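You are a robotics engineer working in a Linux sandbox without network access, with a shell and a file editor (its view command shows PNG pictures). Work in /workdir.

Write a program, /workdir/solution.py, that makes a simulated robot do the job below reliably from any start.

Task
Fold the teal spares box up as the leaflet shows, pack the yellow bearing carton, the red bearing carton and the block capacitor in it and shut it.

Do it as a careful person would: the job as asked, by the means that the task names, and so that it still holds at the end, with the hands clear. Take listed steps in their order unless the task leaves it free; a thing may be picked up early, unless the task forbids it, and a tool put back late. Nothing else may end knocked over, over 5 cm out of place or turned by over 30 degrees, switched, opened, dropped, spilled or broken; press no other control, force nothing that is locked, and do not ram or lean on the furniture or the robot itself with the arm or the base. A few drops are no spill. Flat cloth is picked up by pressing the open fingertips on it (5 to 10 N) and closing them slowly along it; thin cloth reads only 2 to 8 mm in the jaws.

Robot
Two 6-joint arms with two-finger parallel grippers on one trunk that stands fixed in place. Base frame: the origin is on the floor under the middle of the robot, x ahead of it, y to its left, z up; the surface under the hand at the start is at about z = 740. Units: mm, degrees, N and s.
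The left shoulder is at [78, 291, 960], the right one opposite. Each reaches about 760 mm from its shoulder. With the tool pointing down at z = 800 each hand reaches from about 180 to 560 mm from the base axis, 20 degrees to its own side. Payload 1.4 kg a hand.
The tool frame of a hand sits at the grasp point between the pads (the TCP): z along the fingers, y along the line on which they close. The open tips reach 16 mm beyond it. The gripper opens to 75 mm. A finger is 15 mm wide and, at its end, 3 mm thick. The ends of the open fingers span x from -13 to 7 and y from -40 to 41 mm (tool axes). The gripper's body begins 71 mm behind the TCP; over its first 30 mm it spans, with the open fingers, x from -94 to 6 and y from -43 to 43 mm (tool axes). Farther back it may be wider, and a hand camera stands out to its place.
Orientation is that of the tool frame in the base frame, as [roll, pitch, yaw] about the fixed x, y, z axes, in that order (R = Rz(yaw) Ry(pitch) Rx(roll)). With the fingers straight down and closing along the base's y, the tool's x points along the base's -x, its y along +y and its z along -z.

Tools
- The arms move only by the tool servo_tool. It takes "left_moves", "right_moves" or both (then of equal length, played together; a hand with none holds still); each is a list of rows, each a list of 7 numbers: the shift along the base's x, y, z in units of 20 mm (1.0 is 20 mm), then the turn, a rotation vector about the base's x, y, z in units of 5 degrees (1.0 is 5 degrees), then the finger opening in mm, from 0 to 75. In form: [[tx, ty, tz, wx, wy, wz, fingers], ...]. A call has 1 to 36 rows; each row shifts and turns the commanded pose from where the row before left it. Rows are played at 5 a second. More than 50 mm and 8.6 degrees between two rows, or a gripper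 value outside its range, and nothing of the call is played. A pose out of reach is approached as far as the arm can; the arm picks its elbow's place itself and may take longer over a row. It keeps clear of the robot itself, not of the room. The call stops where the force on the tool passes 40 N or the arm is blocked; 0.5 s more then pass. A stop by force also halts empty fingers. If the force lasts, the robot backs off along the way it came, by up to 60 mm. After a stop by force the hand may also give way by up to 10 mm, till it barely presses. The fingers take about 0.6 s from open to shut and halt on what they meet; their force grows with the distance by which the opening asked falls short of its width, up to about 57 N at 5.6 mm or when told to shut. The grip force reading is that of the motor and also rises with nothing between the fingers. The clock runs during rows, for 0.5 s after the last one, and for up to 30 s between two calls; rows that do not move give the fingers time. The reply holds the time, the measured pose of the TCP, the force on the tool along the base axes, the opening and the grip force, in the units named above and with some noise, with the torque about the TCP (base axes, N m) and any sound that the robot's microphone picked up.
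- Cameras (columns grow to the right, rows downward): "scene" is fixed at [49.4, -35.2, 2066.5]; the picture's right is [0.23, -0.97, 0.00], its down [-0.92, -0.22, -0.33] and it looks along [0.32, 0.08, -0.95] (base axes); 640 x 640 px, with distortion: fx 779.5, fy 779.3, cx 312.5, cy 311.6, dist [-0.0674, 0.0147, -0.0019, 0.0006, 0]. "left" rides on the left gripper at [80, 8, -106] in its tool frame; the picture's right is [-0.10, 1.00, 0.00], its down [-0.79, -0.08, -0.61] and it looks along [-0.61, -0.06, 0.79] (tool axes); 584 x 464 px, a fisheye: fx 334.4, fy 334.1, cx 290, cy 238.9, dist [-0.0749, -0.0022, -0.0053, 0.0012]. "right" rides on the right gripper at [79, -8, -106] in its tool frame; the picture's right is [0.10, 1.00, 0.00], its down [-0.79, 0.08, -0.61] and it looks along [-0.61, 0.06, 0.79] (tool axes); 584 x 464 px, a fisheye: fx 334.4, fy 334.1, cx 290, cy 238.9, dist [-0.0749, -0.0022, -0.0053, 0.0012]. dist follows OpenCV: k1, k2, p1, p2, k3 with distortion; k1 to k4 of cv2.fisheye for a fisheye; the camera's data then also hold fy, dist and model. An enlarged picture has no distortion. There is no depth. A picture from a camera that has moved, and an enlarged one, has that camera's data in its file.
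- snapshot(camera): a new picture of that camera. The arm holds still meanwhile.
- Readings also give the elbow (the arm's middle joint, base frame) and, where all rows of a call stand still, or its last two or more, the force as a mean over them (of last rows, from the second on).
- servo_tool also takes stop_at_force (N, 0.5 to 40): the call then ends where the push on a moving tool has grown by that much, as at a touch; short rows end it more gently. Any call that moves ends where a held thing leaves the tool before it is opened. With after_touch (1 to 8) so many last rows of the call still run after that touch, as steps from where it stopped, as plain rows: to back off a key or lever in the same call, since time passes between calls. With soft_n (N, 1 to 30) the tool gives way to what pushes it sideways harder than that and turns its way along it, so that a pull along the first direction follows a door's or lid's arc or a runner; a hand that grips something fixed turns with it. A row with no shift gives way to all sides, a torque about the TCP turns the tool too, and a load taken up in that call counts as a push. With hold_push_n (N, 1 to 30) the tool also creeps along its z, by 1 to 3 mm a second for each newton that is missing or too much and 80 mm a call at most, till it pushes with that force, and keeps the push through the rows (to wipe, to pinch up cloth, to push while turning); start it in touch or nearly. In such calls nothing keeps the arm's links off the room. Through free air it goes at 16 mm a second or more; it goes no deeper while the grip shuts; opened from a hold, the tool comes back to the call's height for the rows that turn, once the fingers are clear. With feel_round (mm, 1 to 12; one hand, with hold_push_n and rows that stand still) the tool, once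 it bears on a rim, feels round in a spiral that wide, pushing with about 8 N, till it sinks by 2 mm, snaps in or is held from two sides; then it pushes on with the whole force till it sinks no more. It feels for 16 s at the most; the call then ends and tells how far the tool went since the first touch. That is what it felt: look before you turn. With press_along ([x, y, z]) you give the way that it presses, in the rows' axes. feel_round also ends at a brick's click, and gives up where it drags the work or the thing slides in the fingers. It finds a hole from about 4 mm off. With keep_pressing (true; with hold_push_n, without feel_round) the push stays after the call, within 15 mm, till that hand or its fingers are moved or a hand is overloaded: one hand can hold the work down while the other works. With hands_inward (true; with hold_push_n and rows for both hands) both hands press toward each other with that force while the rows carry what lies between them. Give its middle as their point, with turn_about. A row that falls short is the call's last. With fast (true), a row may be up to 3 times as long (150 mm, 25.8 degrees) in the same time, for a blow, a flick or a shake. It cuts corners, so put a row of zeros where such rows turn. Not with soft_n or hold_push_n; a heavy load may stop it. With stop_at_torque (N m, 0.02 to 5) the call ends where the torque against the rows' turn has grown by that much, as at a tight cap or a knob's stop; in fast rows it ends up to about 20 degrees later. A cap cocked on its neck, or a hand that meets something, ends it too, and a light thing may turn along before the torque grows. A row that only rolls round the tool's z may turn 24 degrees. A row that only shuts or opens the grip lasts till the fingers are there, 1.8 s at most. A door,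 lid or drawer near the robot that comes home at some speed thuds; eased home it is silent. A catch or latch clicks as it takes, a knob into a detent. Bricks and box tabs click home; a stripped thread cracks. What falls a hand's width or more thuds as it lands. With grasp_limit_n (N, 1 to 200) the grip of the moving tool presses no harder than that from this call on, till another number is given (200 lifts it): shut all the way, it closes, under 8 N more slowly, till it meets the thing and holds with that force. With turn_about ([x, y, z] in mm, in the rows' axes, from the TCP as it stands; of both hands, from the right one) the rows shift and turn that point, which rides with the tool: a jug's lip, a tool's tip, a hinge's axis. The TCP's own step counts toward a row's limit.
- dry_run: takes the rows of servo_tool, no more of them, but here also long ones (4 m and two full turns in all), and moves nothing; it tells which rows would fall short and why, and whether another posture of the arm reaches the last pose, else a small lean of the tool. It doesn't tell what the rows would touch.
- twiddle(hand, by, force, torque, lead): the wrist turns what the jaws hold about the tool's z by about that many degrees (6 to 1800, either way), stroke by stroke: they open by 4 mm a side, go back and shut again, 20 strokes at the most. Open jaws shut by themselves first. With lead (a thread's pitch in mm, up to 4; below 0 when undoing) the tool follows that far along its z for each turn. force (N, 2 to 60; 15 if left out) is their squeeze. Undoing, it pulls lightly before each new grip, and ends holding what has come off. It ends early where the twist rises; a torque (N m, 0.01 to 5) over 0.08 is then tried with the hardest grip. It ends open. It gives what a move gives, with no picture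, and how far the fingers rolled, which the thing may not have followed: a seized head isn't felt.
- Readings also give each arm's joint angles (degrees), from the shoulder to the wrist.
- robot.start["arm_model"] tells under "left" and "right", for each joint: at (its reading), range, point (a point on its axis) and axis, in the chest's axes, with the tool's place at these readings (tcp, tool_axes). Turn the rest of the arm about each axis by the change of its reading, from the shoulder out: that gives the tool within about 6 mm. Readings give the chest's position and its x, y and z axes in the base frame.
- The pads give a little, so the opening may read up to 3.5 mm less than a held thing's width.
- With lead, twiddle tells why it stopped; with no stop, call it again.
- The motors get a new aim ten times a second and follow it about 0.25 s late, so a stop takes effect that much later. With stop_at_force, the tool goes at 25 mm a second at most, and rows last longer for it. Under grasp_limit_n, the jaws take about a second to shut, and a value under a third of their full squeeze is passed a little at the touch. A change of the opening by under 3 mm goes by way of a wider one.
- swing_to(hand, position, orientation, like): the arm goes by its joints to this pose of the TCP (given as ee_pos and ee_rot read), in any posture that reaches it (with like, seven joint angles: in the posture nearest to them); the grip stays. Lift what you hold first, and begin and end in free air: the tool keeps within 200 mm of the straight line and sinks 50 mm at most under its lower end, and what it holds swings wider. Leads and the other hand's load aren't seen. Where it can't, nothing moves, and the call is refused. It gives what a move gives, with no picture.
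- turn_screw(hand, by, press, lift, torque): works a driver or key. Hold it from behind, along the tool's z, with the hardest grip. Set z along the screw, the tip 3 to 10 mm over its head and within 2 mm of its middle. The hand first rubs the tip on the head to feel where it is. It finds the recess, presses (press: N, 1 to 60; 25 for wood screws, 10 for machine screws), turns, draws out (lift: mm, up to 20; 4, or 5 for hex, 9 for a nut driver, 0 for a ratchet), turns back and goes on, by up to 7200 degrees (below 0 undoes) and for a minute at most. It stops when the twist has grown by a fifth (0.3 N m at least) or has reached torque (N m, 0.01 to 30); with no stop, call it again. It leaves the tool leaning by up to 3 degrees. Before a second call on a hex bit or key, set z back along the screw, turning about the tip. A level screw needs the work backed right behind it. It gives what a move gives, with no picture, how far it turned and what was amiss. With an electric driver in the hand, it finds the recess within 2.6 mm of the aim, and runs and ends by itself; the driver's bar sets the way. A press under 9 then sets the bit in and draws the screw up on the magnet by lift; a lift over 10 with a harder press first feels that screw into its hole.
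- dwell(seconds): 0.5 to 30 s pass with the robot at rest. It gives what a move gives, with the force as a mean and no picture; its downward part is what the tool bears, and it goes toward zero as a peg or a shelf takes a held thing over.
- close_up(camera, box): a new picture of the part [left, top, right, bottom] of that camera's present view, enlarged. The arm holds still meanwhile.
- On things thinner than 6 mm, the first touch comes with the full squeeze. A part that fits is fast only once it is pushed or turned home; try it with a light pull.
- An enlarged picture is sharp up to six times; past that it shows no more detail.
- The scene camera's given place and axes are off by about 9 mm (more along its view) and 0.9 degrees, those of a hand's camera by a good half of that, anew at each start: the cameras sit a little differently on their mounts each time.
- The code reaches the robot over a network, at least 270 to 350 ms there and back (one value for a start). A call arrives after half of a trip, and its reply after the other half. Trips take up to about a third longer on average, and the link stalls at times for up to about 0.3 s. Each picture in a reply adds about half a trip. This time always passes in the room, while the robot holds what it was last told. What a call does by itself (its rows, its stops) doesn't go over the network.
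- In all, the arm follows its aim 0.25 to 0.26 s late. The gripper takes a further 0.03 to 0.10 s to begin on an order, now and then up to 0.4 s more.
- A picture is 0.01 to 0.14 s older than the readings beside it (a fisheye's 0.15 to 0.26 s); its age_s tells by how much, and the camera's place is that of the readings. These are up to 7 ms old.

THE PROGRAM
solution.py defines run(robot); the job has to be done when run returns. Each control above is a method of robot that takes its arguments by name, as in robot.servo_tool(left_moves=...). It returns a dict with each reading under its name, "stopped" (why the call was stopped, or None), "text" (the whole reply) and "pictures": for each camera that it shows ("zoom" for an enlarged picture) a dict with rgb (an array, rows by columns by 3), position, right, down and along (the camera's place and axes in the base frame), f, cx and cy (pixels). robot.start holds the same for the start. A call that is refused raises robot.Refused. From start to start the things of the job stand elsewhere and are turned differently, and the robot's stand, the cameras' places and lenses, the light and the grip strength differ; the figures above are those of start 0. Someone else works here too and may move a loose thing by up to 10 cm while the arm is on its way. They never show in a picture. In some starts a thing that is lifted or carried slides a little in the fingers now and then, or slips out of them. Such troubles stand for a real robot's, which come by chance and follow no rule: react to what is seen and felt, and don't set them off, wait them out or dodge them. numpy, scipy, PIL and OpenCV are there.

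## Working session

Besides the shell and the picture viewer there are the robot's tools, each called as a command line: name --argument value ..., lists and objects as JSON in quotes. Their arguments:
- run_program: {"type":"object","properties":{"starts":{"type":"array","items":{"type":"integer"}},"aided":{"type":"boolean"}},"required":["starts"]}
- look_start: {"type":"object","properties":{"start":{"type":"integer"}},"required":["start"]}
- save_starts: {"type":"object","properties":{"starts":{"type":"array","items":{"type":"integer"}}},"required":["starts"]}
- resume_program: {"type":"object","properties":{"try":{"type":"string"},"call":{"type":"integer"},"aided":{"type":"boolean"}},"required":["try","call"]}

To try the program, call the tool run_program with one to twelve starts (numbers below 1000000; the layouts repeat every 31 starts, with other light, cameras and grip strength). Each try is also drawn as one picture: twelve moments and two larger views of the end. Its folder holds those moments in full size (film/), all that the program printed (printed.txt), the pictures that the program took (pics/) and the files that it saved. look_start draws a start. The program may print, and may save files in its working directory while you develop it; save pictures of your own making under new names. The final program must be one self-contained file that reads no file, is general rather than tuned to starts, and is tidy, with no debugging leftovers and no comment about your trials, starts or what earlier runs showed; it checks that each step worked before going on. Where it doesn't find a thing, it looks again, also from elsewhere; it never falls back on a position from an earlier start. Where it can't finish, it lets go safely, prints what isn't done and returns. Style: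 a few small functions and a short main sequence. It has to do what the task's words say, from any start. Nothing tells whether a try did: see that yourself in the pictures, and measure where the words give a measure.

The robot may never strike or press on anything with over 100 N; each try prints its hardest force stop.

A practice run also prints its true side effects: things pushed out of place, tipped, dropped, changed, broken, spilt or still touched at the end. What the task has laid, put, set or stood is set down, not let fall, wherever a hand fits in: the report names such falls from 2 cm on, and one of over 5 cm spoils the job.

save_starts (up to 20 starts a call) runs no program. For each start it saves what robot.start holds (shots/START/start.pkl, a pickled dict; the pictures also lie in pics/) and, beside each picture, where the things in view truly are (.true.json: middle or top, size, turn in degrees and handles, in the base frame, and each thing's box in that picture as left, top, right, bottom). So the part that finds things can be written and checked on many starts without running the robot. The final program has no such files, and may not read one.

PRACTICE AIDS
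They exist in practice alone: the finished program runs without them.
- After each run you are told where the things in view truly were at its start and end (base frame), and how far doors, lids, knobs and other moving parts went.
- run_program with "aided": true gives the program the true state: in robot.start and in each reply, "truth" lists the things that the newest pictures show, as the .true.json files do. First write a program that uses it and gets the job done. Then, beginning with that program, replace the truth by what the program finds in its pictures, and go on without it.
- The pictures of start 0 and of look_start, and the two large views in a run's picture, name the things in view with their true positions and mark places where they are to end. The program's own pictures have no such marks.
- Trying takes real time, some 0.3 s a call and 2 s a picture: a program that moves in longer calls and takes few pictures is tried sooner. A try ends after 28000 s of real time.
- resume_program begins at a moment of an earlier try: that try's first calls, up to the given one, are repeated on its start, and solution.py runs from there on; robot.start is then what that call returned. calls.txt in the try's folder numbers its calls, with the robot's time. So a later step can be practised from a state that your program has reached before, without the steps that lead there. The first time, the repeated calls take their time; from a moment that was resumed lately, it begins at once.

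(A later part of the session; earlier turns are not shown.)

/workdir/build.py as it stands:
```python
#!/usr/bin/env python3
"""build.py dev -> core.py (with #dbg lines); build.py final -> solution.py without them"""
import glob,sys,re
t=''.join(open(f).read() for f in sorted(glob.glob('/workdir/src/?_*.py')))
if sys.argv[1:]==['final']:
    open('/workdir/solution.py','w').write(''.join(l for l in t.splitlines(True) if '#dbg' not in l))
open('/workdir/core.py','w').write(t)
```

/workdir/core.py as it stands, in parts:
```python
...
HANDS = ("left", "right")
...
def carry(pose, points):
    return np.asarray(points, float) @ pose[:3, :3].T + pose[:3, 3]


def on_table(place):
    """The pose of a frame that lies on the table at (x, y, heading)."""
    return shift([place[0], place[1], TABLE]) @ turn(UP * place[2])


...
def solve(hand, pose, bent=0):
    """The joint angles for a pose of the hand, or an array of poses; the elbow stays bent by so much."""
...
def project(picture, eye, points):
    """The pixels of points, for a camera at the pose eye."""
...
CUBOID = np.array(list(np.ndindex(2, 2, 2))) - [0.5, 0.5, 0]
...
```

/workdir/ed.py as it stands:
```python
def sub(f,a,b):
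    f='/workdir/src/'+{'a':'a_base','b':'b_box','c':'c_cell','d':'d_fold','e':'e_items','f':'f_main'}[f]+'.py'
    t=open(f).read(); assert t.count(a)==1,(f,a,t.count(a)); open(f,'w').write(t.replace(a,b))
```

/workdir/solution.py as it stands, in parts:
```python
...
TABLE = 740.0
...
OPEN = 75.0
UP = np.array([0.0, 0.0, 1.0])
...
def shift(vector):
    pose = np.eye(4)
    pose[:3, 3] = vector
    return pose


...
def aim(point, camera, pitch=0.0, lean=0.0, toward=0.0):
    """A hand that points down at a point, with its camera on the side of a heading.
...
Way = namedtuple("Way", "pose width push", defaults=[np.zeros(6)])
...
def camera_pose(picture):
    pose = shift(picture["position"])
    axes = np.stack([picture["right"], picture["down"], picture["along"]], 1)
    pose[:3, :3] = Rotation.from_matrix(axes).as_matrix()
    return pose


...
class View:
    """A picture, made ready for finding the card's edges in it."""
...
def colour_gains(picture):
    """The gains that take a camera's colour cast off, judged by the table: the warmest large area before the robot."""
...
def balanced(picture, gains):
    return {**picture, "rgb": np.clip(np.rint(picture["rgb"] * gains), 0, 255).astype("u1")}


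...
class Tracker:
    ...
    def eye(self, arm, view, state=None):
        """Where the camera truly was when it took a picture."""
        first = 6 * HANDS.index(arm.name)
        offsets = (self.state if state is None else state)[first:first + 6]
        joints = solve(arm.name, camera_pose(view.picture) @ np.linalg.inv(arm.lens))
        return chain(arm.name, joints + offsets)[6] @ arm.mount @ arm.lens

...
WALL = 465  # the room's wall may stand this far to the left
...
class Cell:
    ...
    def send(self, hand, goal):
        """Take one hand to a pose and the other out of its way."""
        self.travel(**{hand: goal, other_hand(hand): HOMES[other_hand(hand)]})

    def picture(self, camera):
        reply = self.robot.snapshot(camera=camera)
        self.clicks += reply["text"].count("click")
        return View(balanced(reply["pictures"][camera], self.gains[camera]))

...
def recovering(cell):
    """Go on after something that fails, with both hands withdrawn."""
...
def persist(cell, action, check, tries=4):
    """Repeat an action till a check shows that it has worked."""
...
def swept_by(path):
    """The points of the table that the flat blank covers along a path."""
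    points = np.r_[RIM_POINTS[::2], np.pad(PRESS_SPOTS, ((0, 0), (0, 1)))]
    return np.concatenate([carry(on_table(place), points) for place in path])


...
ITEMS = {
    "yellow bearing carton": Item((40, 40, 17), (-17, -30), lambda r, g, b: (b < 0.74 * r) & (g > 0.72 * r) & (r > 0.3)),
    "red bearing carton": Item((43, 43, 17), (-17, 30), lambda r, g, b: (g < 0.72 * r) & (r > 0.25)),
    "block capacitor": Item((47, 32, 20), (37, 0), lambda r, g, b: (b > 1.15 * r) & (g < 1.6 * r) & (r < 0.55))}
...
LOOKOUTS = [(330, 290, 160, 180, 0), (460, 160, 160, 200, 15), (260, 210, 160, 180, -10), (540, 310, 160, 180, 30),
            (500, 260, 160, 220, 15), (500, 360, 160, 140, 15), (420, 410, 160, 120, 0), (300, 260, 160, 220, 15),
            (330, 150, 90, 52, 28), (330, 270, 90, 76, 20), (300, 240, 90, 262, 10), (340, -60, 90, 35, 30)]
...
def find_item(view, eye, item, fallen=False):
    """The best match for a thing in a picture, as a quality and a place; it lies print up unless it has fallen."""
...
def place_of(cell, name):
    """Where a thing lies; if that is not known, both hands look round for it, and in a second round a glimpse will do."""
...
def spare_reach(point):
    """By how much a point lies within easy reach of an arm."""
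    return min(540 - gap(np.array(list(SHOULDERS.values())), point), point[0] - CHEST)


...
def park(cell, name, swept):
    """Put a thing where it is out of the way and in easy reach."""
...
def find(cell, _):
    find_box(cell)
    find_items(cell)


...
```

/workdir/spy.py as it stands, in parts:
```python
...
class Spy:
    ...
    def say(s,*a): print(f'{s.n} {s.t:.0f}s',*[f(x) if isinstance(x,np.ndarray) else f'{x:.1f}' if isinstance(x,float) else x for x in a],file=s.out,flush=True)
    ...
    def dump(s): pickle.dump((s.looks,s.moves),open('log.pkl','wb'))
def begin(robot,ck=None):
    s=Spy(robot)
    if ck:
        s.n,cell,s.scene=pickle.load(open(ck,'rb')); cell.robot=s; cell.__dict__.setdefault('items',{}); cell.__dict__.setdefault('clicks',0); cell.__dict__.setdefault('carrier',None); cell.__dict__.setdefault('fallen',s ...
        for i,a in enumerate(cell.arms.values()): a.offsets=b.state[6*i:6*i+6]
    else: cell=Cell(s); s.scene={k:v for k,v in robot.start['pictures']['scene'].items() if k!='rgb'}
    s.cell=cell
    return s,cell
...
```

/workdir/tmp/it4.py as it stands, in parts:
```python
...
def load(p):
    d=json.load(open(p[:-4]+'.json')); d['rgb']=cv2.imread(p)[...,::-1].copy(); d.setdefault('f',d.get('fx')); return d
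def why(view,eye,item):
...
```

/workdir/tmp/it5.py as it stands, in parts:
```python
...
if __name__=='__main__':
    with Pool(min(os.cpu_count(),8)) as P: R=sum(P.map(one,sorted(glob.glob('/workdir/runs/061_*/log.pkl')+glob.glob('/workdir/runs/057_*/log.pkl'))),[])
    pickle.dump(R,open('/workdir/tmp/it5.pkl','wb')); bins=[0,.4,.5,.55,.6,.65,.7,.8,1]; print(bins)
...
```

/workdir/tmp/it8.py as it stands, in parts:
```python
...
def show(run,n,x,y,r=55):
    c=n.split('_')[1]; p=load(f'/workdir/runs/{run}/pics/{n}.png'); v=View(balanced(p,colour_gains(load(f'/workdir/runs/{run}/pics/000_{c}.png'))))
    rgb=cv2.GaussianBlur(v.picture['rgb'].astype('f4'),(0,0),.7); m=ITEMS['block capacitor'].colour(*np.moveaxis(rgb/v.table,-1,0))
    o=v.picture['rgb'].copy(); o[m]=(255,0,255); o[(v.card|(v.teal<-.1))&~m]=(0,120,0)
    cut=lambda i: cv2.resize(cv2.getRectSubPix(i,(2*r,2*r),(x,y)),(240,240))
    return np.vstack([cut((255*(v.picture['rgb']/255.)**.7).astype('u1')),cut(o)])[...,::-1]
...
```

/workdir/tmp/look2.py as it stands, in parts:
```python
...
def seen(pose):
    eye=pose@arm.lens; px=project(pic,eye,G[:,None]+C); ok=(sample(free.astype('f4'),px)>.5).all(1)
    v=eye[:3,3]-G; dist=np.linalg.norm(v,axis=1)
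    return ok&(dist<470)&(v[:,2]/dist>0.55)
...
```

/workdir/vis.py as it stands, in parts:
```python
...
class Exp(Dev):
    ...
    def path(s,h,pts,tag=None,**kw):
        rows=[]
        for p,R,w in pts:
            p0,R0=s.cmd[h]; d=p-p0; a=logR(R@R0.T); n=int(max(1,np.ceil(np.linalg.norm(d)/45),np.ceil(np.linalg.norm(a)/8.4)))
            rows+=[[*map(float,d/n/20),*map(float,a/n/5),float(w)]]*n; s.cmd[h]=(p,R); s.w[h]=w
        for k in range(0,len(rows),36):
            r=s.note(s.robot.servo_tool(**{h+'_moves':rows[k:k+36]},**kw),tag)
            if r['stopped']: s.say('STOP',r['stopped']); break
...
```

```bash
cd /workdir; ./build.py final; cmp solution.py tmp/solution_067.py; ls runs | tail -1; cat > tmp/it12.py <<'E'
from it4 import *
run=sys.argv[1]; g=colour_gains(load(f'/workdir/runs/{sys.argv[2]}/pics/000_right.png')); item=ITEMS['block capacitor']
core.FINE=np.stack(np.meshgrid(np.arange(400, 950, 1.5), np.arange(-400, 0, 1.5), [TABLE], indexing="ij"), -1)[:, :, 0]
for fn in sorted(glob.glob(f'/workdir/runs/{run}/pics/*right.png')):
    p=load(fn); eye=camera_pose(p)
    if eye[0,3]<470 or eye[2,3]>900: continue
    v=View(balanced(p,g)); r0=find_item(v,eye,item)
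    r=max((*find_item(v,shift(UP*dz)@eye,item),dz) for dz in range(-16,31,2))
    print(os.path.basename(fn)[:3],eye[:3,3].round(),round(np.degrees(np.arcsin(eye[2,2])),1),f'plain {r0[0]:.2f} ({r0[1]:.0f},{r0[2]:.0f})  best {r[0]:.2f} ({r[1]:.0f},{r[2]:.0f},{r[3]:.0f}) dz {r[5]}')
E
cd tmp; python3 it12.py $(ls ../runs | tail -1) 068_start1017; echo; python3 it12.py 067_start1017 067_start1017; echo; python3 it12.py 065_start1010 065_start1010
```

```text
069_start1017
023 [ 600. -230.  819.] -3.8 plain 0.43 (686,-211)  best 0.86 (734,-200,9) dz 30
024 [ 598. -230.  817.] -4.3 plain 0.58 (714,-206)  best 0.88 (760,-197,3) dz 24
026 [ 598. -230.  817.] -4.3 plain 0.58 (714,-206)  best 0.88 (752,-198,9) dz 20
029 [ 598. -229.  799.] -4.1 plain 0.49 (693,-211)  best 0.88 (755,-198,9) dz 20
031 [ 595. -229.  806.] -5.0 plain 0.53 (701,-210)  best 0.88 (750,-199,9) dz 18
033 [ 565. -229.  812.] -4.1 plain 0.86 (755,-201)  best 0.90 (762,-200,9) dz 2
036 [ 595. -226.  814.] -4.9 plain 0.39 (676,-213)  best 0.84 (727,-203,9) dz 30
038 [ 595. -226.  827.] -5.0 plain 0.62 (714,-208)  best 0.89 (756,-200,9) dz 22
040 [ 597. -226.  820.] -3.6 plain 0.59 (710,-209)  best 0.88 (747,-202,9) dz 18
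043 [ 535. -229.  818.] -3.6 plain 0.86 (808,-196)  best 0.86 (808,-196,21) dz 0
045 [ 537. -228.  798.] -4.3 plain 0.37 (655,-216)  best 0.85 (764,-201,15) dz 30

444 [ 601. -221.  816.] -3.5 plain 0.44 (687,-208)  best 0.88 (738,-199,9) dz 30
446 [ 575. -244.  807.] -6.4 plain 0.49 (697,-215)  best 0.89 (771,-196,177) dz 30
448 [ 551. -222.  824.] -5.8 plain 0.53 (691,-209)  best 0.89 (760,-201,15) dz 30
450 [ 551. -222.  824.] -5.8 plain 0.54 (691,-209)  best 0.89 (759,-201,15) dz 30
457 [ 596. -223.  809.] -5.1 plain 0.39 (679,-213)  best 0.87 (736,-203,9) dz 30
459 [ 565. -218.  804.] -6.4 plain 0.62 (708,-208)  best 0.88 (780,-201,18) dz 20
461 [ 547. -189.  824.] -5.4 plain 0.55 (692,-203)  best 0.94 (763,-210,12) dz 30
463 [ 547. -189.  824.] -5.3 plain 0.55 (692,-203)  best 0.94 (763,-210,12) dz 30
471 [ 590. -226.  795.] -7.7 plain 0.00 (0,0)  best 0.49 (677,-213,0) dz 30
473 [ 566. -201.  820.] -6.4 plain 0.55 (696,-204)  best 0.93 (760,-205,12) dz 28
475 [ 566. -201.  820.] -6.4 plain 0.55 (696,-204)  best 0.93 (756,-205,12) dz 26
495 [ 594. -226.  808.] -5.8 plain 0.00 (0,0)  best 0.56 (688,-208,0) dz 30
497 [ 565. -199.  824.] -6.5 plain 0.56 (698,-203)  best 0.93 (759,-204,12) dz 28
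499 [ 565. -199.  824.] -6.5 plain 0.57 (698,-203)  best 0.94 (759,-204,12) dz 28
519 [ 598. -223.  817.] -4.7 plain 0.43 (687,-209)  best 0.87 (737,-200,9) dz 30
521 [ 577. -244.  810.] -6.2 plain 0.51 (700,-215)  best 0.90 (762,-199,3) dz 26
523 [ 552. -220.  824.] -5.5 plain 0.53 (691,-209)  best 0.91 (759,-201,15) dz 30
525 [ 552. -220.  824.] -5.5 plain 0.53 (691,-209)  best 0.90 (758,-201,15) dz 30

057 [ 595. -318.  832.] -2.1 plain 0.76 (749,-252)  best 0.96 (720,-264,33) dz -14
059 [ 617. -347.  826.] -2.9 plain 0.00 (0,0)  best 0.00 (0,0,0) dz 30
062 [ 594. -336.  838.] -3.9 plain 0.87 (703,-267)  best 0.93 (711,-262,33) dz 6
064 [ 573. -334.  832.] -2.6 plain 0.76 (755,-248)  best 0.96 (720,-263,33) dz -14
068 [ 605. -307.  821.] 1.7 plain 0.74 (750,-249)  best 0.95 (722,-259,33) dz -12
```

```bash
cd /workdir/tmp; cat > it13.py <<'E'
from it4 import *
out=[]
for fn in sorted(glob.glob('/workdir/runs/069_start1017/pics/*right.png')):
    p=load(fn); eye=camera_pose(p)
    if eye[0,3]<470 or eye[2,3]>900: continue
    im=(255*(p['rgb']/255.)**.7).astype('u1')[...,::-1].copy()
    c=project(p,eye,carry(on_table([748,-199,10]),CUBOID*(47,32,20))); cv2.polylines(im,[cv2.convexHull(c.astype('i4'))],True,(0,255,0))
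    im=im[:260,180:584]; cv2.putText(im,os.path.basename(fn)[:3]+' '+str(p.get('age_s')),(4,250),0,.6,(0,0,255),2); out.append(im)
out+=[0*out[0]]*(12-len(out)); cv2.imwrite('a.png',np.vstack([np.hstack(out[i:i+4]) for i in (0,4,8)]))
E
python3 it13.py; cat ../runs/069_start1017/pics/045_right.json; echo; cat ../runs/069_start1017/calls.txt | tail -20 | tr '\n' ';'
```

```text
{"position": [536.9, -228.4, 797.9], "right": [-0.1875, 0.9806, -0.0582], "down": [0.0632, 0.0711, 0.9955], "along": [0.9802, 0.183, -0.0753], "f": 334.4, "cx": 290.0, "cy": 238.9, "fy": 334.1, "dist": [-0.0749, -0.0022, -0.0053, 0.0012], "model": "fisheye", "age_s": 0.188}
18 27.9 s snapshot;19 28.4 s snapshot;20 31.4 s dwell;21 31.9 s snapshot;22 33.5 s servo_tool;23 33.8 s snapshot;24 35.5 s servo_tool;25 35.9 s snapshot;26 37.5 s servo_tool;27 37.9 s snapshot;28 39.5 s servo_tool;29 39.8 s snapshot;30 41.5 s servo_tool;31 41.9 s snapshot;32 43.6 s servo_tool;33 43.9 s snapshot;34 45.6 s servo_tool;35 46.0 s snapshot;36 47.6 s servo_tool;37 48.0 s snapshot;
```

View /workdir/tmp/a.png

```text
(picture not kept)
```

```bash
cd /workdir; cmp solution.py tmp/solution_067.py && echo same; diff -r src tmp/src_067 && echo srcsame; ls runs | tail -2; ls runs/061_*/log.pkl | wc -l; cat dev_full.py; cat sum.py | head -30
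```

```text
same
srcsame
068_start1017
069_start1017
12
import sys; sys.path.insert(0,'/workdir')
from spy import *
def run(robot):
    s,c=begin(robot); s.variant=start_no()%2; job(s)
#!/usr/bin/env python3
import sys,glob,re
for d in sorted(glob.glob(f'runs/{sys.argv[1]}_start*')):
    o=[]
    try: L=open(d+'/out.txt').read().splitlines()
    except: continue
    for i,l in enumerate(L):
        w=l.split()
        if '=====' in l: o.append(''.join(x[0] for x in w[-1].split('_'))+'@'+w[0])
        elif re.search('TROUBLE|GAVE|SURVEY|ALL DONE|AGAIN',l): o.append('<'+w[0]+' '+re.sub(r'TROUBLE |a move was stopped: |\(\d+, \d+, \[.*','',' '.join(w[2:]))[:55]+'>')
        elif 'EXC' in l: o.append('EXC '+' '.join(L[-5:])[-330:])
    print(d[5:],' '.join(o)[:520])
```

```bash
cd /workdir/tmp; cat > it14.py <<'E'
from it4 import *
import pickle,re
np.set_printoptions(precision=1,suppress=True,linewidth=200)
looks,moves=pickle.load(open(glob.glob('/workdir/runs/061_*/log.pkl')[0],'rb')); lens=[l for l in looks if l['hand']=='right'][0]['lens']
rep=[np.delete(eval(l[:l.index(']')+1]),2) for l in open('/workdir/runs/069_start1017/printed.txt') if l[0]=='[']
rep=[None]*3+rep; k=0
for fn in sorted(glob.glob('/workdir/runs/069_start1017/pics/*right.png')):
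    p=load(fn); eye=camera_pose(p)
    if eye[0,3]<470 or eye[2,3]>900: continue
    print(os.path.basename(fn)[:3],solve('right',eye@np.linalg.inv(lens))[:4],None if rep[k] is None else rep[k][:4]); k+=1
R=[]
for fn in sorted(glob.glob('/workdir/runs/061_*/log.pkl')):
    looks,moves=pickle.load(open(fn,'rb'))
    for l in looks:
        m=[m for m in moves if m[1]==l['hand'] and m[0]==l['n']-1]
        if m and 'after' in l:
            d=solve(l['hand'],camera_pose(l['pic'])@np.linalg.inv(l['lens']))-m[0][2]; k=6*HANDS.index(l['hand'])
            R.append((np.abs(d).max(),np.abs(d).argmax(),np.abs((l['after']-l['state'])[k:k+6]).max(),m[0][2][2],l['n'],fn[-11:-8]))
a=np.array([r[:4] for r in R]); print(len(a))
for lo,hi in zip([0,.1,.2,.4,.8,1.5,3],[.1,.2,.4,.8,1.5,3,99]):
    s=(a[:,0]>=lo)&(a[:,0]<hi); print(lo,hi,s.sum(),'offset change mean/max',a[s,2].mean().round(2) if s.any() else '',a[s,2].max().round(2) if s.any() else '')
for r in sorted(R)[-8:]: print(np.array(r[:5]),r[5])
E
python3 it14.py
```

```text
023 [ 8.  74.8 21.5 35.2] None
024 [ 8.  74.9 21.8 35.3] None
026 [ 8.  74.9 21.8 35.3] None
029 [ 8.1 76.2 23.4 32.2] [ 8.1 76.3 36.9 18.5]
031 [ 8.1 75.4 23.3 34. ] [ 8.1 75.5 36.9 20.3]
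033 [ 8.6 63.  46.9 21.9] [ 8.6 63.1 60.7  8. ]
036 [ 8.5 74.6 23.1 35. ] [ 8.4 74.7 36.6 21.4]
038 [ 8.4 74.1 21.1 37.5] [ 8.4 74.3 34.5 23.9]
040 [ 8.3 73.3 24.4 33.7] [ 8.3 73.5 37.7 20.1]
043 [ 9.1 54.6 62.1 14.6] [ 9.1 54.6 75.7  0.3]
045 [ 9.1 57.8 60.7 13.5] [ 9.1 57.9 74.4 -0.3]
473
0 0.1 105 offset change mean/max 0.39 2.28
0.1 0.2 207 offset change mean/max 0.29 1.51
0.2 0.4 100 offset change mean/max 0.22 0.54
0.4 0.8 43 offset change mean/max 0.26 0.64
0.8 1.5 18 offset change mean/max 0.29 0.51
1.5 3 0 offset change mean/max  
3 99 0 offset change mean/max  
[  0.9   2.    0.2  84.9 331. ] 222
[  1.    2.    0.1  60.3 242. ] 217
[  1.    2.    0.4  44.5 243. ] 215
[  1.    2.    0.4  73.9 259. ] 215
[  1.    2.    0.3  49.3 136. ] 221
[  1.1   2.    0.2  85.  334. ] 219
[  1.1   2.    0.4  47.5 231. ] 221
[  1.2   2.    0.3  38.1 247. ] 218
```

```bash
cd /workdir; python3 - <<'E'
from ed import sub
sub('e','np.arange(60, 850, 1.5)','np.arange(60, 900, 1.5)')
sub('e','''def find_item(view, eye, item, fallen=False):''','''def table_top(backdrop):
    """What the broad areas of a mask span: the table, without the clutter on the floor round it."""
    broad = cv2.findNonZero(cv2.morphologyEx(backdrop, cv2.MORPH_OPEN, np.ones((25, 25)), borderValue=0))
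    return backdrop if broad is None else cv2.fillConvexPoly(np.zeros_like(backdrop), cv2.convexHull(broad), 1)


def find_item(view, eye, item, fallen=False):''')
sub('e','''    matches = [(0, 0, 0, 0, 0)]
''','''    table = table_top(backdrop.astype("u1"))
    matches = [(0, 0, 0, 0, 0)]
''')
sub('e','cv2.contourArea(hull) < 3000','cv2.contourArea(hull) < 4000')
sub('e','''            if min(backdrop[around].mean(), mask[inside > 0].mean()) > 0.55 + 0.2 * blank and (fallen or not blank):
''','''            distinct = min(backdrop[around].mean(), mask[inside > 0].mean()) > 0.55 + 0.2 * blank
            if distinct and (table & inside).any() and (fallen or not blank):
''')
sub('e','''    """Bring a thing's place up to date from a hand's camera; False if it does not show."""
''','''    """Bring a thing's place up to date from a hand's camera, once its picture is steady; False if it does not show."""
    cell.robot.dwell(seconds=0.5)
''')
E
./build.py
cat > dev_far.py <<'E'
import sys; sys.path.insert(0,'/workdir')
from spy import *
def run(robot):
    s,c=begin(robot); find(c,0); n='block capacitor'; seen=[]; real=core.find_item; outs=[]
    for x,y,height,camera,pitch in LOOKOUTS[:8]:
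        for hand,sign in zip(HANDS,(1,-1)):
            with recovering(c):
                c.send(hand,Way(aim((x,min(sign*y,WALL-125),TABLE+height),sign*camera,pitch),OPEN)); v=c.picture(hand); outs.append((s.n,v.picture,c.box.eye(c.arms[hand],v)))
    pickle.dump((outs,s.truth),open('outs.pkl','wb'))
    def keep(view,eye,item,fallen=False):
        seen.append((s.n,view.picture,eye)); pickle.dump(seen,open('seen.pkl','wb')); return real(view,eye,item,fallen)
    core.find_item=keep; core.LOOKOUTS=LOOKOUTS[:2]
    try: persist(c,lambda:park(c,n,swept_by([c.box.place])),lambda:spare_reach(place_of(c,n))>0,tries=3)
    except Stuck as e: s.say('GAVE UP',e)
E
cp dev_far.py solution.py; python3 -c "
for l in (3,18,25): print(l,[n for n in list(range(0,179))+list(range(500,539))+list(range(999,1023)) if n%31==l])"
```

```text
3 [3, 34, 65, 96, 127, 158, 530]
18 [18, 49, 80, 111, 142, 173, 514, 1010]
25 [25, 56, 87, 118, 149, 521, 1017]
```

run_program --starts '[1017,1010,530,521]' --aided true

```text
start 1017: the program ran to its end; ended at 162 s after 100 calls; force stops 0; side effects: none; picture: runs/070_start1017/film.png
truly, at the start (base frame, mm): teal spares box middle [415.0, 31.0, 741.0], turned -110.0 degrees; bearing carton middle [606.0, 188.0, 748.0], turned 129.0 degrees; teal spares box inside top [417.0, 30.0, 743.0], turned -110.0 degrees; bearing carton middle [510.0, 224.0, 748.0], turned -103.0 degrees; block capacitor middle [733.0, -196.0, 750.0], turned 12.0 degrees; teal spares box left front ear middle [358.0, 159.0, 741.0], turned to -0.0 degrees (shut 90.0, open 0.0); teal spares box right front ear middle [289.0, -30.0, 741.0], turned to -0.0 degrees (shut 90.0, open 0.0); teal spares box right side middle [381.0,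 -64.0, 741.0], turned to -0.0 degrees (shut 90.0, open 0.0); teal spares box inner wall middle [274.0, 82.0, 741.0], turned to -0.0 degrees (shut 90.0, open 0.0); teal spares box wall top middle [300.0, 73.0, 741.0], turned to -0.0 degrees (shut 90.0, open 0.0); teal spares box left side middle [450.0, 125.0, 741.0], turned to -0.0 degrees (shut 90.0, open 0.0); teal spares box front wall middle [325.0, 64.0, 741.0], turned to -0.0 degrees (shut 90.0, open 0.0); teal spares box right back ear middle [470.0, -96.0, 741.0], turned to 0.0 degrees (shut 90.0, open 0.0); teal spares box back wall middle [505.0, -2.0, 741.0], turned to -0.0 degrees (shut 90.0, open 0.0); teal spares box left back ear middle [539.0, 92.0, 741.0], turned to 0.0 degrees (shut 90.0, open 0.0); teal spares box right lid wing middle [562.0, -119.0, 741.0], turned to 0.0 degrees (shut 90.0, open 0.0)
truly, at the end (base frame, mm): teal spares box middle [415.0, 31.0, 741.0], turned -110.0 degrees; bearing carton middle [606.0, 188.0, 748.0], turned 129.0 degrees; teal spares box inside top [417.0, 30.0, 743.0], turned -110.0 degrees; bearing carton middle [510.0, 224.0, 748.0], turned -103.0 degrees; block capacitor middle [519.0, -221.0, 750.0], turned 11.0 degrees; teal spares box right lid wing middle [562.0, -119.0, 741.0], turned to 0.0 degrees (shut 90.0, open 0.0); teal spares box right back ear middle [470.0, -96.0, 741.0], turned to 0.0 degrees (shut 90.0, open 0.0); teal spares box left front ear middle [358.0, 159.0, 741.0], turned to -0.0 degrees (shut 90.0, open 0.0); teal spares box right side middle [381.0, -64.0, 741.0], turned to -0.0 degrees (shut 90.0, open 0.0); teal spares box lid middle [590.0, -33.0, 741.0], turned to -0.0 degrees (shut 90.0, open 0.0); teal spares box back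 wall middle [505.0, -2.0, 741.0], turned to -0.0 degrees (shut 90.0, open 0.0); teal spares box lid flap middle [671.0, -63.0, 741.0], turned to 0.0 degrees (shut 90.0, open 0.0); teal spares box left side middle [450.0, 125.0, 741.0], turned to -0.0 degrees (shut 90.0, open 0.0); teal spares box inner wall middle [274.0, 82.0, 741.0], turned to -0.0 degrees (shut 90.0, open 0.0); teal spares box wall top middle [300.0, 73.0, 741.0], turned to -0.0 degrees (shut 90.0, open 0.0); teal spares box front wall middle [325.0, 64.0, 741.0], turned to -0.0 degrees (shut 90.0, open 0.0)
truly, parts that move: teal spares box left front ear turns from 90 (shut) to 0 (open) degrees: -0 at the start, -0 to -0 on the way, -0 at the end; teal spares box right front ear turns from 90 (shut) to 0 (open) degrees: -0 at the start, -0 to -0 on the way, -0 at the end; teal spares box right side turns from 90 (shut) to 0 (open) degrees: -0 at the start, -0 to -0 on the way, -0 at the end; teal spares box inner wall turns from 90 (shut) to 0 (open) degrees: -0 at the start, -0 to -0 on the way, -0 at the end; teal spares box wall top turns from 90 (shut) to 0 (open) degrees: -0 at the start, -0 to -0 on the way, -0 at the end; teal spares box left side turns from 90 (shut) to 0 (open) degrees: -0 at the start, -0 to -0 on the way, -0 at the end; teal spares box front wall turns from 90 (shut) to 0 (open) degrees: -0 at the start, -0 to -0 on the way, -0 at the end; teal spares box right back ear turns from 90 (shut) to 0 (open) degrees: 0 at the start, 0 to 0 on the way, 0 at the end

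start 1010: the program ran to its end; ended at 124 s after 74 calls; force stops 0; side effects: none; picture: runs/070_start1010/film.png
truly, at the start (base frame, mm): teal spares box middle [343.0, -24.0, 741.0], turned 166.0 degrees; bearing carton middle [475.0, 174.0, 748.0], turned -21.0 degrees; teal spares box inside top [342.0, -25.0, 743.0], turned 166.0 degrees; bearing carton middle [595.0, 101.0, 748.0], turned 10.0 degrees; block capacitor middle [723.0, -255.0, 750.0], turned 32.0 degrees; teal spares box right back ear middle [223.0, -92.0, 741.0], turned to 0.0 degrees (shut 90.0, open 0.0); teal spares box back wall middle [320.0, -117.0, 741.0], turned to -0.0 degrees (shut 90.0, open 0.0); teal spares box right lid wing middle [210.0, -186.0, 741.0], turned to 0.0 degrees (shut 90.0, open 0.0); teal spares box right side middle [245.0, 0.0, 741.0], turned to -0.0 degrees (shut 90.0, open 0.0); teal spares box lid middle [299.0, -205.0, 741.0], turned to -0.0 degrees (shut 90.0, open 0.0); teal spares box left back ear middle [418.0, -140.0, 741.0], turned to 0.0 degrees (shut 90.0, open 0.0); teal spares box left lid wing middle [385.0, -229.0, 741.0], turned to 0.0 degrees (shut 90.0, open 0.0); teal spares box lid flap middle [278.0, -288.0, 741.0], turned to 0.0 degrees (shut 90.0, open 0.0); teal spares box left side middle [441.0, -48.0, 741.0], turned to -0.0 degrees (shut 90.0, open 0.0); teal spares box right front ear middle [268.0, 95.0, 741.0], turned to -0.0 degrees (shut 90.0, open 0.0); teal spares box front wall middle [366.0, 69.0, 741.0], turned to -0.0 degrees (shut 90.0, open 0.0)
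truly, at the end (base frame, mm): teal spares box middle [343.0, -24.0, 741.0], turned 166.0 degrees; bearing carton middle [475.0, 174.0, 748.0], turned -21.0 degrees; teal spares box inside top [342.0, -25.0, 743.0], turned 166.0 degrees; bearing carton middle [595.0, 101.0, 748.0], turned 10.0 degrees; block capacitor middle [530.0, -268.0, 750.0], turned 10.0 degrees; teal spares box left lid wing middle [385.0, -229.0, 741.0], turned to 0.0 degrees (shut 90.0, open 0.0); teal spares box left back ear middle [418.0, -140.0, 741.0], turned to 0.0 degrees (shut 90.0, open 0.0); teal spares box inner wall middle [379.0, 122.0, 741.0], turned to 0.0 degrees (shut 90.0, open 0.0); teal spares box left side middle [441.0, -48.0, 741.0], turned to -0.0 degrees (shut 90.0, open 0.0); teal spares box wall top middle [372.0, 96.0, 741.0], turned to -0.0 degrees (shut 90.0, open 0.0); teal spares box lid middle [299.0, -205.0, 741.0], turned to -0.0 degrees (shut 90.0, open 0.0); teal spares box right front ear middle [268.0, 95.0, 741.0], turned to -0.0 degrees (shut 90.0, open 0.0); teal spares box lid flap middle [278.0, -288.0, 741.0], turned to 0.0 degrees (shut 90.0, open 0.0); teal spares box back wall middle [320.0, -117.0, 741.0], turned to -0.0 degrees (shut 90.0, open 0.0); teal spares box front wall middle [366.0, 69.0, 741.0], turned to -0.0 degrees (shut 90.0, open 0.0); teal spares box left front ear middle [464.0, 47.0, 741.0], turned to -0.0 degrees (shut 90.0, open 0.0)
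truly, parts that move: teal spares box right back ear turns from 90 (shut) to 0 (open) degrees: 0 at the start, 0 to 0 on the way, 0 at the end; teal spares box back wall turns from 90 (shut) to 0 (open) degrees: -0 at the start, -0 to -0 on the way, -0 at the end; teal spares box right lid wing turns from 90 (shut) to 0 (open) degrees: 0 at the start, 0 to 0 on the way, 0 at the end; teal spares box right side turns from 90 (shut) to 0 (open) degrees: -0 at the start, -0 to -0 on the way, -0 at the end; teal spares box lid turns from 90 (shut) to 0 (open) degrees: -0 at the start, -0 to -0 on the way, -0 at the end; teal spares box left back ear turns from 90 (shut) to 0 (open) degrees: 0 at the start, 0 to 0 on the way, 0 at the end; teal spares box left lid wing turns from 90 (shut) to 0 (open) degrees: 0 at the start, 0 to 0 on the way, 0 at the end; teal spares box lid flap turns from 90 (shut) to 0 (open) degrees: 0 at the start, 0 to 0 on the way, 0 at the end

start 530: the program ran to its end; ended at 102 s after 61 calls; force stops 0; side effects: none; picture: runs/070_start530/film.png
truly, at the start (base frame, mm): teal spares box middle [350.0, -139.0, 741.0], turned -38.0 degrees; bearing carton middle [588.0, 133.0, 748.0], turned 49.0 degrees; teal spares box inside top [351.0, -138.0, 743.0], turned -38.0 degrees; bearing carton middle [298.0, 204.0, 748.0], turned 45.0 degrees; block capacitor middle [705.0, -292.0, 750.0], turned -10.0 degrees; teal spares box left lid wing middle [394.0, 66.0, 741.0], turned to 0.0 degrees (shut 90.0, open 0.0); teal spares box right side middle [430.0, -201.0, 741.0], turned to -0.0 degrees (shut 90.0, open 0.0); teal spares box front wall middle [291.0, -215.0, 741.0], turned to -0.0 degrees (shut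 90.0, open 0.0); teal spares box left back ear middle [329.0, -2.0, 741.0], turned to 0.0 degrees (shut 90.0, open 0.0); teal spares box right front ear middle [370.0, -278.0, 741.0], turned to -0.0 degrees (shut 90.0, open 0.0); teal spares box wall top middle [275.0, -237.0, 741.0], turned to -0.0 degrees (shut 90.0, open 0.0); teal spares box back wall middle [408.0, -63.0, 741.0], turned to -0.0 degrees (shut 90.0, open 0.0); teal spares box left side middle [270.0, -78.0, 741.0], turned to -0.0 degrees (shut 90.0, open 0.0); teal spares box right back ear middle [488.0, -125.0, 741.0], turned to 0.0 degrees (shut 90.0, open 0.0); teal spares box inner wall middle [258.0, -258.0, 741.0], turned to 0.0 degrees (shut 90.0, open 0.0); teal spares box left front ear middle [211.0, -155.0, 741.0], turned to -0.0 degrees (shut 90.0, open 0.0)
truly, at the end (base frame, mm): teal spares box middle [350.0, -139.0, 741.0], turned -38.0 degrees; bearing carton middle [588.0, 133.0, 748.0], turned 49.0 degrees; teal spares box inside top [351.0, -138.0, 743.0], turned -38.0 degrees; bearing carton middle [298.0, 204.0, 748.0], turned 45.0 degrees; block capacitor middle [532.0, -289.0, 750.0], turned 2.0 degrees; teal spares box right side middle [430.0, -201.0, 741.0], turned to -0.0 degrees (shut 90.0, open 0.0); teal spares box right front ear middle [370.0, -278.0, 741.0], turned to -0.0 degrees (shut 90.0, open 0.0); teal spares box right back ear middle [488.0, -125.0, 741.0], turned to 0.0 degrees (shut 90.0, open 0.0); teal spares box right lid wing middle [537.0, -45.0, 741.0], turned to 0.0 degrees (shut 90.0, open 0.0); teal spares box front wall middle [291.0, -215.0, 741.0], turned to -0.0 degrees (shut 90.0, open 0.0); teal spares box back wall middle [408.0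, -63.0, 741.0], turned to -0.0 degrees (shut 90.0, open 0.0); teal spares box wall top middle [275.0, -237.0, 741.0], turned to -0.0 degrees (shut 90.0, open 0.0); teal spares box left lid wing middle [394.0, 66.0, 741.0], turned to 0.0 degrees (shut 90.0, open 0.0); teal spares box inner wall middle [258.0, -258.0, 741.0], turned to 0.0 degrees (shut 90.0, open 0.0); teal spares box lid middle [464.0, 8.0, 741.0], turned to 0.0 degrees (shut 90.0, open 0.0); teal spares box lid flap middle [516.0, 76.0, 741.0], turned to 0.0 degrees (shut 90.0, open 0.0)
truly, parts that move: teal spares box left lid wing turns from 90 (shut) to 0 (open) degrees: 0 at the start, 0 to 0 on the way, 0 at the end; teal spares box right side turns from 90 (shut) to 0 (open) degrees: -0 at the start, -0 to -0 on the way, -0 at the end; teal spares box front wall turns from 90 (shut) to 0 (open) degrees: -0 at the start, -0 to -0 on the way, -0 at the end; teal spares box left back ear turns from 90 (shut) to 0 (open) degrees: 0 at the start, 0 to 0 on the way, 0 at the end; teal spares box right front ear turns from 90 (shut) to 0 (open) degrees: -0 at the start, -0 to -0 on the way, -0 at the end; teal spares box wall top turns from 90 (shut) to 0 (open) degrees: -0 at the start, -0 to -0 on the way, -0 at the end; teal spares box back wall turns from 90 (shut) to 0 (open) degrees: -0 at the start, -0 to -0 on the way, -0 at the end; teal spares box left side turns from 90 (shut) to 0 (open) degrees: -0 at the start, -0 to -0 on the way, -0 at the end

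start 521: the program ran to its end; ended at 146 s after 94 calls; force stops 0; side effects: none; picture: runs/070_start521/film.png
truly, at the start (base frame, mm): teal spares box middle [415.0, 31.0, 741.0], turned -110.0 degrees; bearing carton middle [606.0, 188.0, 748.0], turned 129.0 degrees; teal spares box inside top [417.0, 30.0, 743.0], turned -110.0 degrees; bearing carton middle [510.0, 224.0, 748.0], turned -103.0 degrees; block capacitor middle [733.0, -196.0, 750.0], turned 12.0 degrees; teal spares box right front ear middle [289.0, -30.0, 741.0], turned to -0.0 degrees (shut 90.0, open 0.0); teal spares box right side middle [381.0, -64.0, 741.0], turned to -0.0 degrees (shut 90.0, open 0.0); teal spares box left front ear middle [358.0, 159.0, 741.0], turned to -0.0 degrees (shut 90.0, open 0.0); teal spares box inner wall middle [274.0, 82.0, 741.0], turned to -0.0 degrees (shut 90.0, open 0.0); teal spares box wall top middle [300.0, 73.0, 741.0], turned to -0.0 degrees (shut 90.0, open 0.0); teal spares box front wall middle [325.0, 64.0, 741.0], turned to -0.0 degrees (shut 90.0, open 0.0); teal spares box right back ear middle [470.0, -96.0, 741.0], turned to 0.0 degrees (shut 90.0, open 0.0); teal spares box left side middle [450.0, 125.0, 741.0], turned to -0.0 degrees (shut 90.0, open 0.0); teal spares box back wall middle [505.0, -2.0, 741.0], turned to -0.0 degrees (shut 90.0, open 0.0); teal spares box right lid wing middle [562.0, -119.0, 741.0], turned to 0.0 degrees (shut 90.0, open 0.0); teal spares box left back ear middle [539.0, 92.0, 741.0], turned to 0.0 degrees (shut 90.0, open 0.0)
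truly, at the end (base frame, mm): teal spares box middle [415.0, 31.0, 741.0], turned -110.0 degrees; bearing carton middle [606.0, 188.0, 748.0], turned 129.0 degrees; teal spares box inside top [417.0, 30.0, 743.0], turned -110.0 degrees; bearing carton middle [510.0, 224.0, 748.0], turned -103.0 degrees; block capacitor middle [519.0, -219.0, 750.0], turned 14.0 degrees; teal spares box right lid wing middle [562.0, -119.0, 741.0], turned to 0.0 degrees (shut 90.0, open 0.0); teal spares box right back ear middle [470.0, -96.0, 741.0], turned to 0.0 degrees (shut 90.0, open 0.0); teal spares box left front ear middle [358.0, 159.0, 741.0], turned to -0.0 degrees (shut 90.0, open 0.0); teal spares box right side middle [381.0, -64.0, 741.0], turned to -0.0 degrees (shut 90.0, open 0.0); teal spares box lid middle [590.0, -33.0, 741.0], turned to -0.0 degrees (shut 90.0, open 0.0); teal spares box back wall middle [505.0, -2.0, 741.0], turned to -0.0 degrees (shut 90.0, open 0.0); teal spares box lid flap middle [671.0, -63.0, 741.0], turned to 0.0 degrees (shut 90.0, open 0.0); teal spares box left side middle [450.0, 125.0, 741.0], turned to -0.0 degrees (shut 90.0, open 0.0); teal spares box inner wall middle [274.0, 82.0, 741.0], turned to -0.0 degrees (shut 90.0, open 0.0); teal spares box wall top middle [300.0, 73.0, 741.0], turned to -0.0 degrees (shut 90.0, open 0.0); teal spares box front wall middle [325.0, 64.0, 741.0], turned to -0.0 degrees (shut 90.0, open 0.0)
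truly, parts that move: teal spares box right front ear turns from 90 (shut) to 0 (open) degrees: -0 at the start, -0 to -0 on the way, -0 at the end; teal spares box right side turns from 90 (shut) to 0 (open) degrees: -0 at the start, -0 to -0 on the way, -0 at the end; teal spares box left front ear turns from 90 (shut) to 0 (open) degrees: -0 at the start, -0 to -0 on the way, -0 at the end; teal spares box inner wall turns from 90 (shut) to 0 (open) degrees: -0 at the start, -0 to -0 on the way, -0 at the end; teal spares box wall top turns from 90 (shut) to 0 (open) degrees: -0 at the start, -0 to -0 on the way, -0 at the end; teal spares box front wall turns from 90 (shut) to 0 (open) degrees: -0 at the start, -0 to -0 on the way, -0 at the end; teal spares box right back ear turns from 90 (shut) to 0 (open) degrees: 0 at the start, 0 to 0 on the way, 0 at the end; teal spares box left side turns from 90 (shut) to 0 (open) degrees: -0 at the start, -0 to -0 on the way, -0 at the end
```

```bash
cd /workdir; cp tmp/solution_067.py solution.py; for d in runs/070_*; do echo $d; grep -E "spot|move|TROUBLE|first b|AGAIN|GAVE" $d/out.txt | sed 's/block capacitor//' | cut -c1-120; done
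```

```text
runs/070_start1010
13 20s    first  0 [0.0 0.0 0.0 0.0] [723 -255 750 32 0]
47 77s    spot  left 29.5 [708.4 -218.6 141.0 0.0] [723 -255 750 32 0]
49 79s    spot  right 0 [0.0 0.0 0.0 0.0] [723 -255 750 32 0]
52 84s    spot  left 0 [0.0 0.0 0.0 0.0] [723 -255 750 32 0]
55 87s    spot  right 0 [0.0 0.0 0.0 0.0] [723 -255 750 32 0]
58 92s    spot  left 52.0 [724.3 -238.7 147.0 0.0] [723 -255 750 32 0]
61 97s    spot  right 85.2 [726.9 -261.2 18.0 0.0] [723 -255 750 32 0]
61 97s move  right 52 76.7 [540.0 -270.0 748.5]
64 103s    spot  right 91.1 [733.2 -262.7 36.0 0.0] [723 -255 750 32 0]
74 124s    spot  right 89.2 [532.4 -276.3 15.0 0.0] [530 -268 750 10 0]
runs/070_start1017
12 16s    first  76.9 [755.8 -202.3 3.0 0.0] [733 -196 750 12 0]
46 73s    spot  left 0 [0.0 0.0 0.0 0.0] [733 -196 750 12 0]
48 75s    spot  right 79.4 [230.1 -412.4 60.0 0.0] [733 -196 750 12 0]
48 75s move  right -24 117.6 [300.0 -390.0 746.1]
51 80s    spot  right 0 [0.0 0.0 0.0 0.0] [733 -196 750 12 0]
54 84s    spot  right 54.4 [710.2 -210.0 18.0 0.0] [733 -196 750 12 0]
56 86s    spot  left 33.2 [720.1 -189.5 141.0 0.0] [733 -196 750 12 0]
58 88s    spot  right 0 [0.0 0.0 0.0 0.0] [733 -196 750 12 0]
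61 94s    spot  left 0 [0.0 0.0 0.0 0.0] [733 -196 750 12 0]
64 97s    spot  right 0 [0.0 0.0 0.0 0.0] [733 -196 750 12 0]
67 102s    spot  left 43.2 [723.9 -186.4 153.0 0.0] [733 -196 750 12 0]
70 106s    spot  right 74.1 [747.1 -199.4 0.0 0.0] [733 -196 750 12 0]
71 110s TROUBLE the  was not gripped (122, 0.5, [17])
73 113s AGAIN
73 113s move  right 52 38.6 [540.0 -210.0 748.5]
76 119s    spot  right 91.0 [754.0 -183.1 12.0 0.0] [733 -196 750 12 0]
86 140s    spot  right 0 [0.0 0.0 0.0 0.0] [519 -221 750 11 0]
89 144s    spot  right 0 [0.0 0.0 0.0 0.0] [519 -221 750 11 0]
91 146s    spot  left 0 [0.0 0.0 0.0 0.0] [519 -221 750 11 0]
93 148s    spot  right 0 [0.0 0.0 0.0 0.0] [519 -221 750 11 0]
96 154s    spot  left 0 [0.0 0.0 0.0 0.0] [519 -221 750 11 0]
99 157s    spot  right 78.1 [531.4 -226.9 12.0 0.0] [519 -221 750 11 0]
runs/070_start521
12 15s    first  0 [0.0 0.0 0.0 0.0] [733 -196 750 12 0]
46 72s    spot  left 0 [0.0 0.0 0.0 0.0] [733 -196 750 12 0]
48 74s    spot  right 0 [0.0 0.0 0.0 0.0] [733 -196 750 12 0]
51 79s    spot  left 0 [0.0 0.0 0.0 0.0] [733 -196 750 12 0]
54 82s    spot  right 0 [0.0 0.0 0.0 0.0] [733 -196 750 12 0]
57 87s    spot  left 43.4 [721.0 -174.7 156.0 0.0] [733 -196 750 12 0]
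60 91s    spot  right 0 [0.0 0.0 0.0 0.0] [733 -196 750 12 0]
63 96s    spot  left 0 [0.0 0.0 0.0 0.0] [733 -196 750 12 0]
66 99s    spot  right 0 [0.0 0.0 0.0 0.0] [733 -196 750 12 0]
69 104s    spot  left 0 [0.0 0.0 0.0 0.0] [733 -196 750 12 0]
72 108s    spot  right 0 [0.0 0.0 0.0 0.0] [733 -196 750 12 0]
72 108s TROUBLE the  was not found (120, 0.5, [17])
76 112s    spot  left 0 [0.0 0.0 0.0 0.0] [733 -196 750 12 0]
78 114s    spot  right 81.4 [753.2 -194.0 3.0 0.0] [733 -196 750 12 0]
78 114s AGAIN
78 114s move  right 52 -75.0 [540.0 -210.0 748.5]
81 120s    spot  right 0 [0.0 0.0 0.0 0.0] [733 -196 750 12 0]
84 124s    spot  right 93.4 [759.8 -183.4 9.0 0.0] [733 -196 750 12 0]
94 146s    spot  right 91.0 [540.4 -211.0 15.0 0.0] [519 -219 750 14 0]
runs/070_start530
13 18s    first  87.8 [692.5 -291.1 168.0 0.0] [705 -292 750 170 0]
45 71s move  right 40 82.3 [540.0 -300.0 747.5]
48 78s    spot  right 91.6 [709.3 -311.1 174.0 0.0] [705 -292 750 170 0]
51 81s    spot  right 93.6 [709.8 -309.1 165.0 0.0] [705 -292 750 170 0]
61 101s    spot  right 92.7 [531.5 -303.3 3.0 0.0] [532 -289 750 2 0]
```

```bash
cd /workdir/tmp; cat > it15.py <<'E'
import it4,pickle
from it4 import *
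item=ITEMS['block capacitor']; real=core.table_top; out=[]
for run,ns in (('1017',{48:(230,-412),86:(560,-210),89:(560,-210),58:(780,-190)}),('521',{81:(790,-183),60:(780,-190)})):
    for n,p,eye in pickle.load(open(f'/workdir/runs/070_start{run}/seen.pkl','rb')):
        if n in ns:
            v=View(p); core.table_top=lambda b:np.ones_like(b); r=find_item(v,eye,item); it4.AT=np.array(ns[n]); print(run,n,np.round(r,2).tolist(),why(v,eye,item))
            im=(255*(p['rgb']/255.)**.7).astype('u1')[...,::-1].copy(); cv2.circle(im,tuple(project(p,eye,np.r_[ns[n],740.]).astype(int).tolist()),22,(0,0,255)); out.append(im)
cv2.imwrite('a.png',np.vstack([np.hstack(out[:3]),np.hstack(out[3:])]))
E
python3 it15.py
```

```text
1017 48 [0.79, 230.13, -412.36, 60.0, 0.0] [([231.0, -423.0], 1386, 'back 0.62 fill 0.67', [15.0, 43.0]), ([175.0, -392.0], 14907, 'back 0.17 fill 0.52', [20.0, 135.0])]
1017 58 [0.54, 710.48, -209.97, 18.0, 0.0] [([733.0, -203.0], 757, 'back 0.88 fill 0.82', [24.0, 80.0])]
1017 86 [0.84, 531.3, -215.02, 9.0, 0.0] [([558.0, -210.0], 1482, 'back 0.99 fill 0.91', [26.0, 112.0])]
1017 89 [0.84, 529.95, -213.79, 6.0, 0.0] [([555.0, -215.0], 1375, 'back 0.99 fill 0.92', [25.0, 107.0])]
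521 60 [0.8, 753.98, -194.51, 3.0, 0.0] [([772.0, -198.0], 1114, 'back 0.98 fill 0.84', [39.0, 111.0])]
521 81 [0.89, 763.32, -183.46, 12.0, 0.0] [([798.0, -179.0], 2014, 'back 0.89 fill 0.84', [40.0, 114.0])]
```

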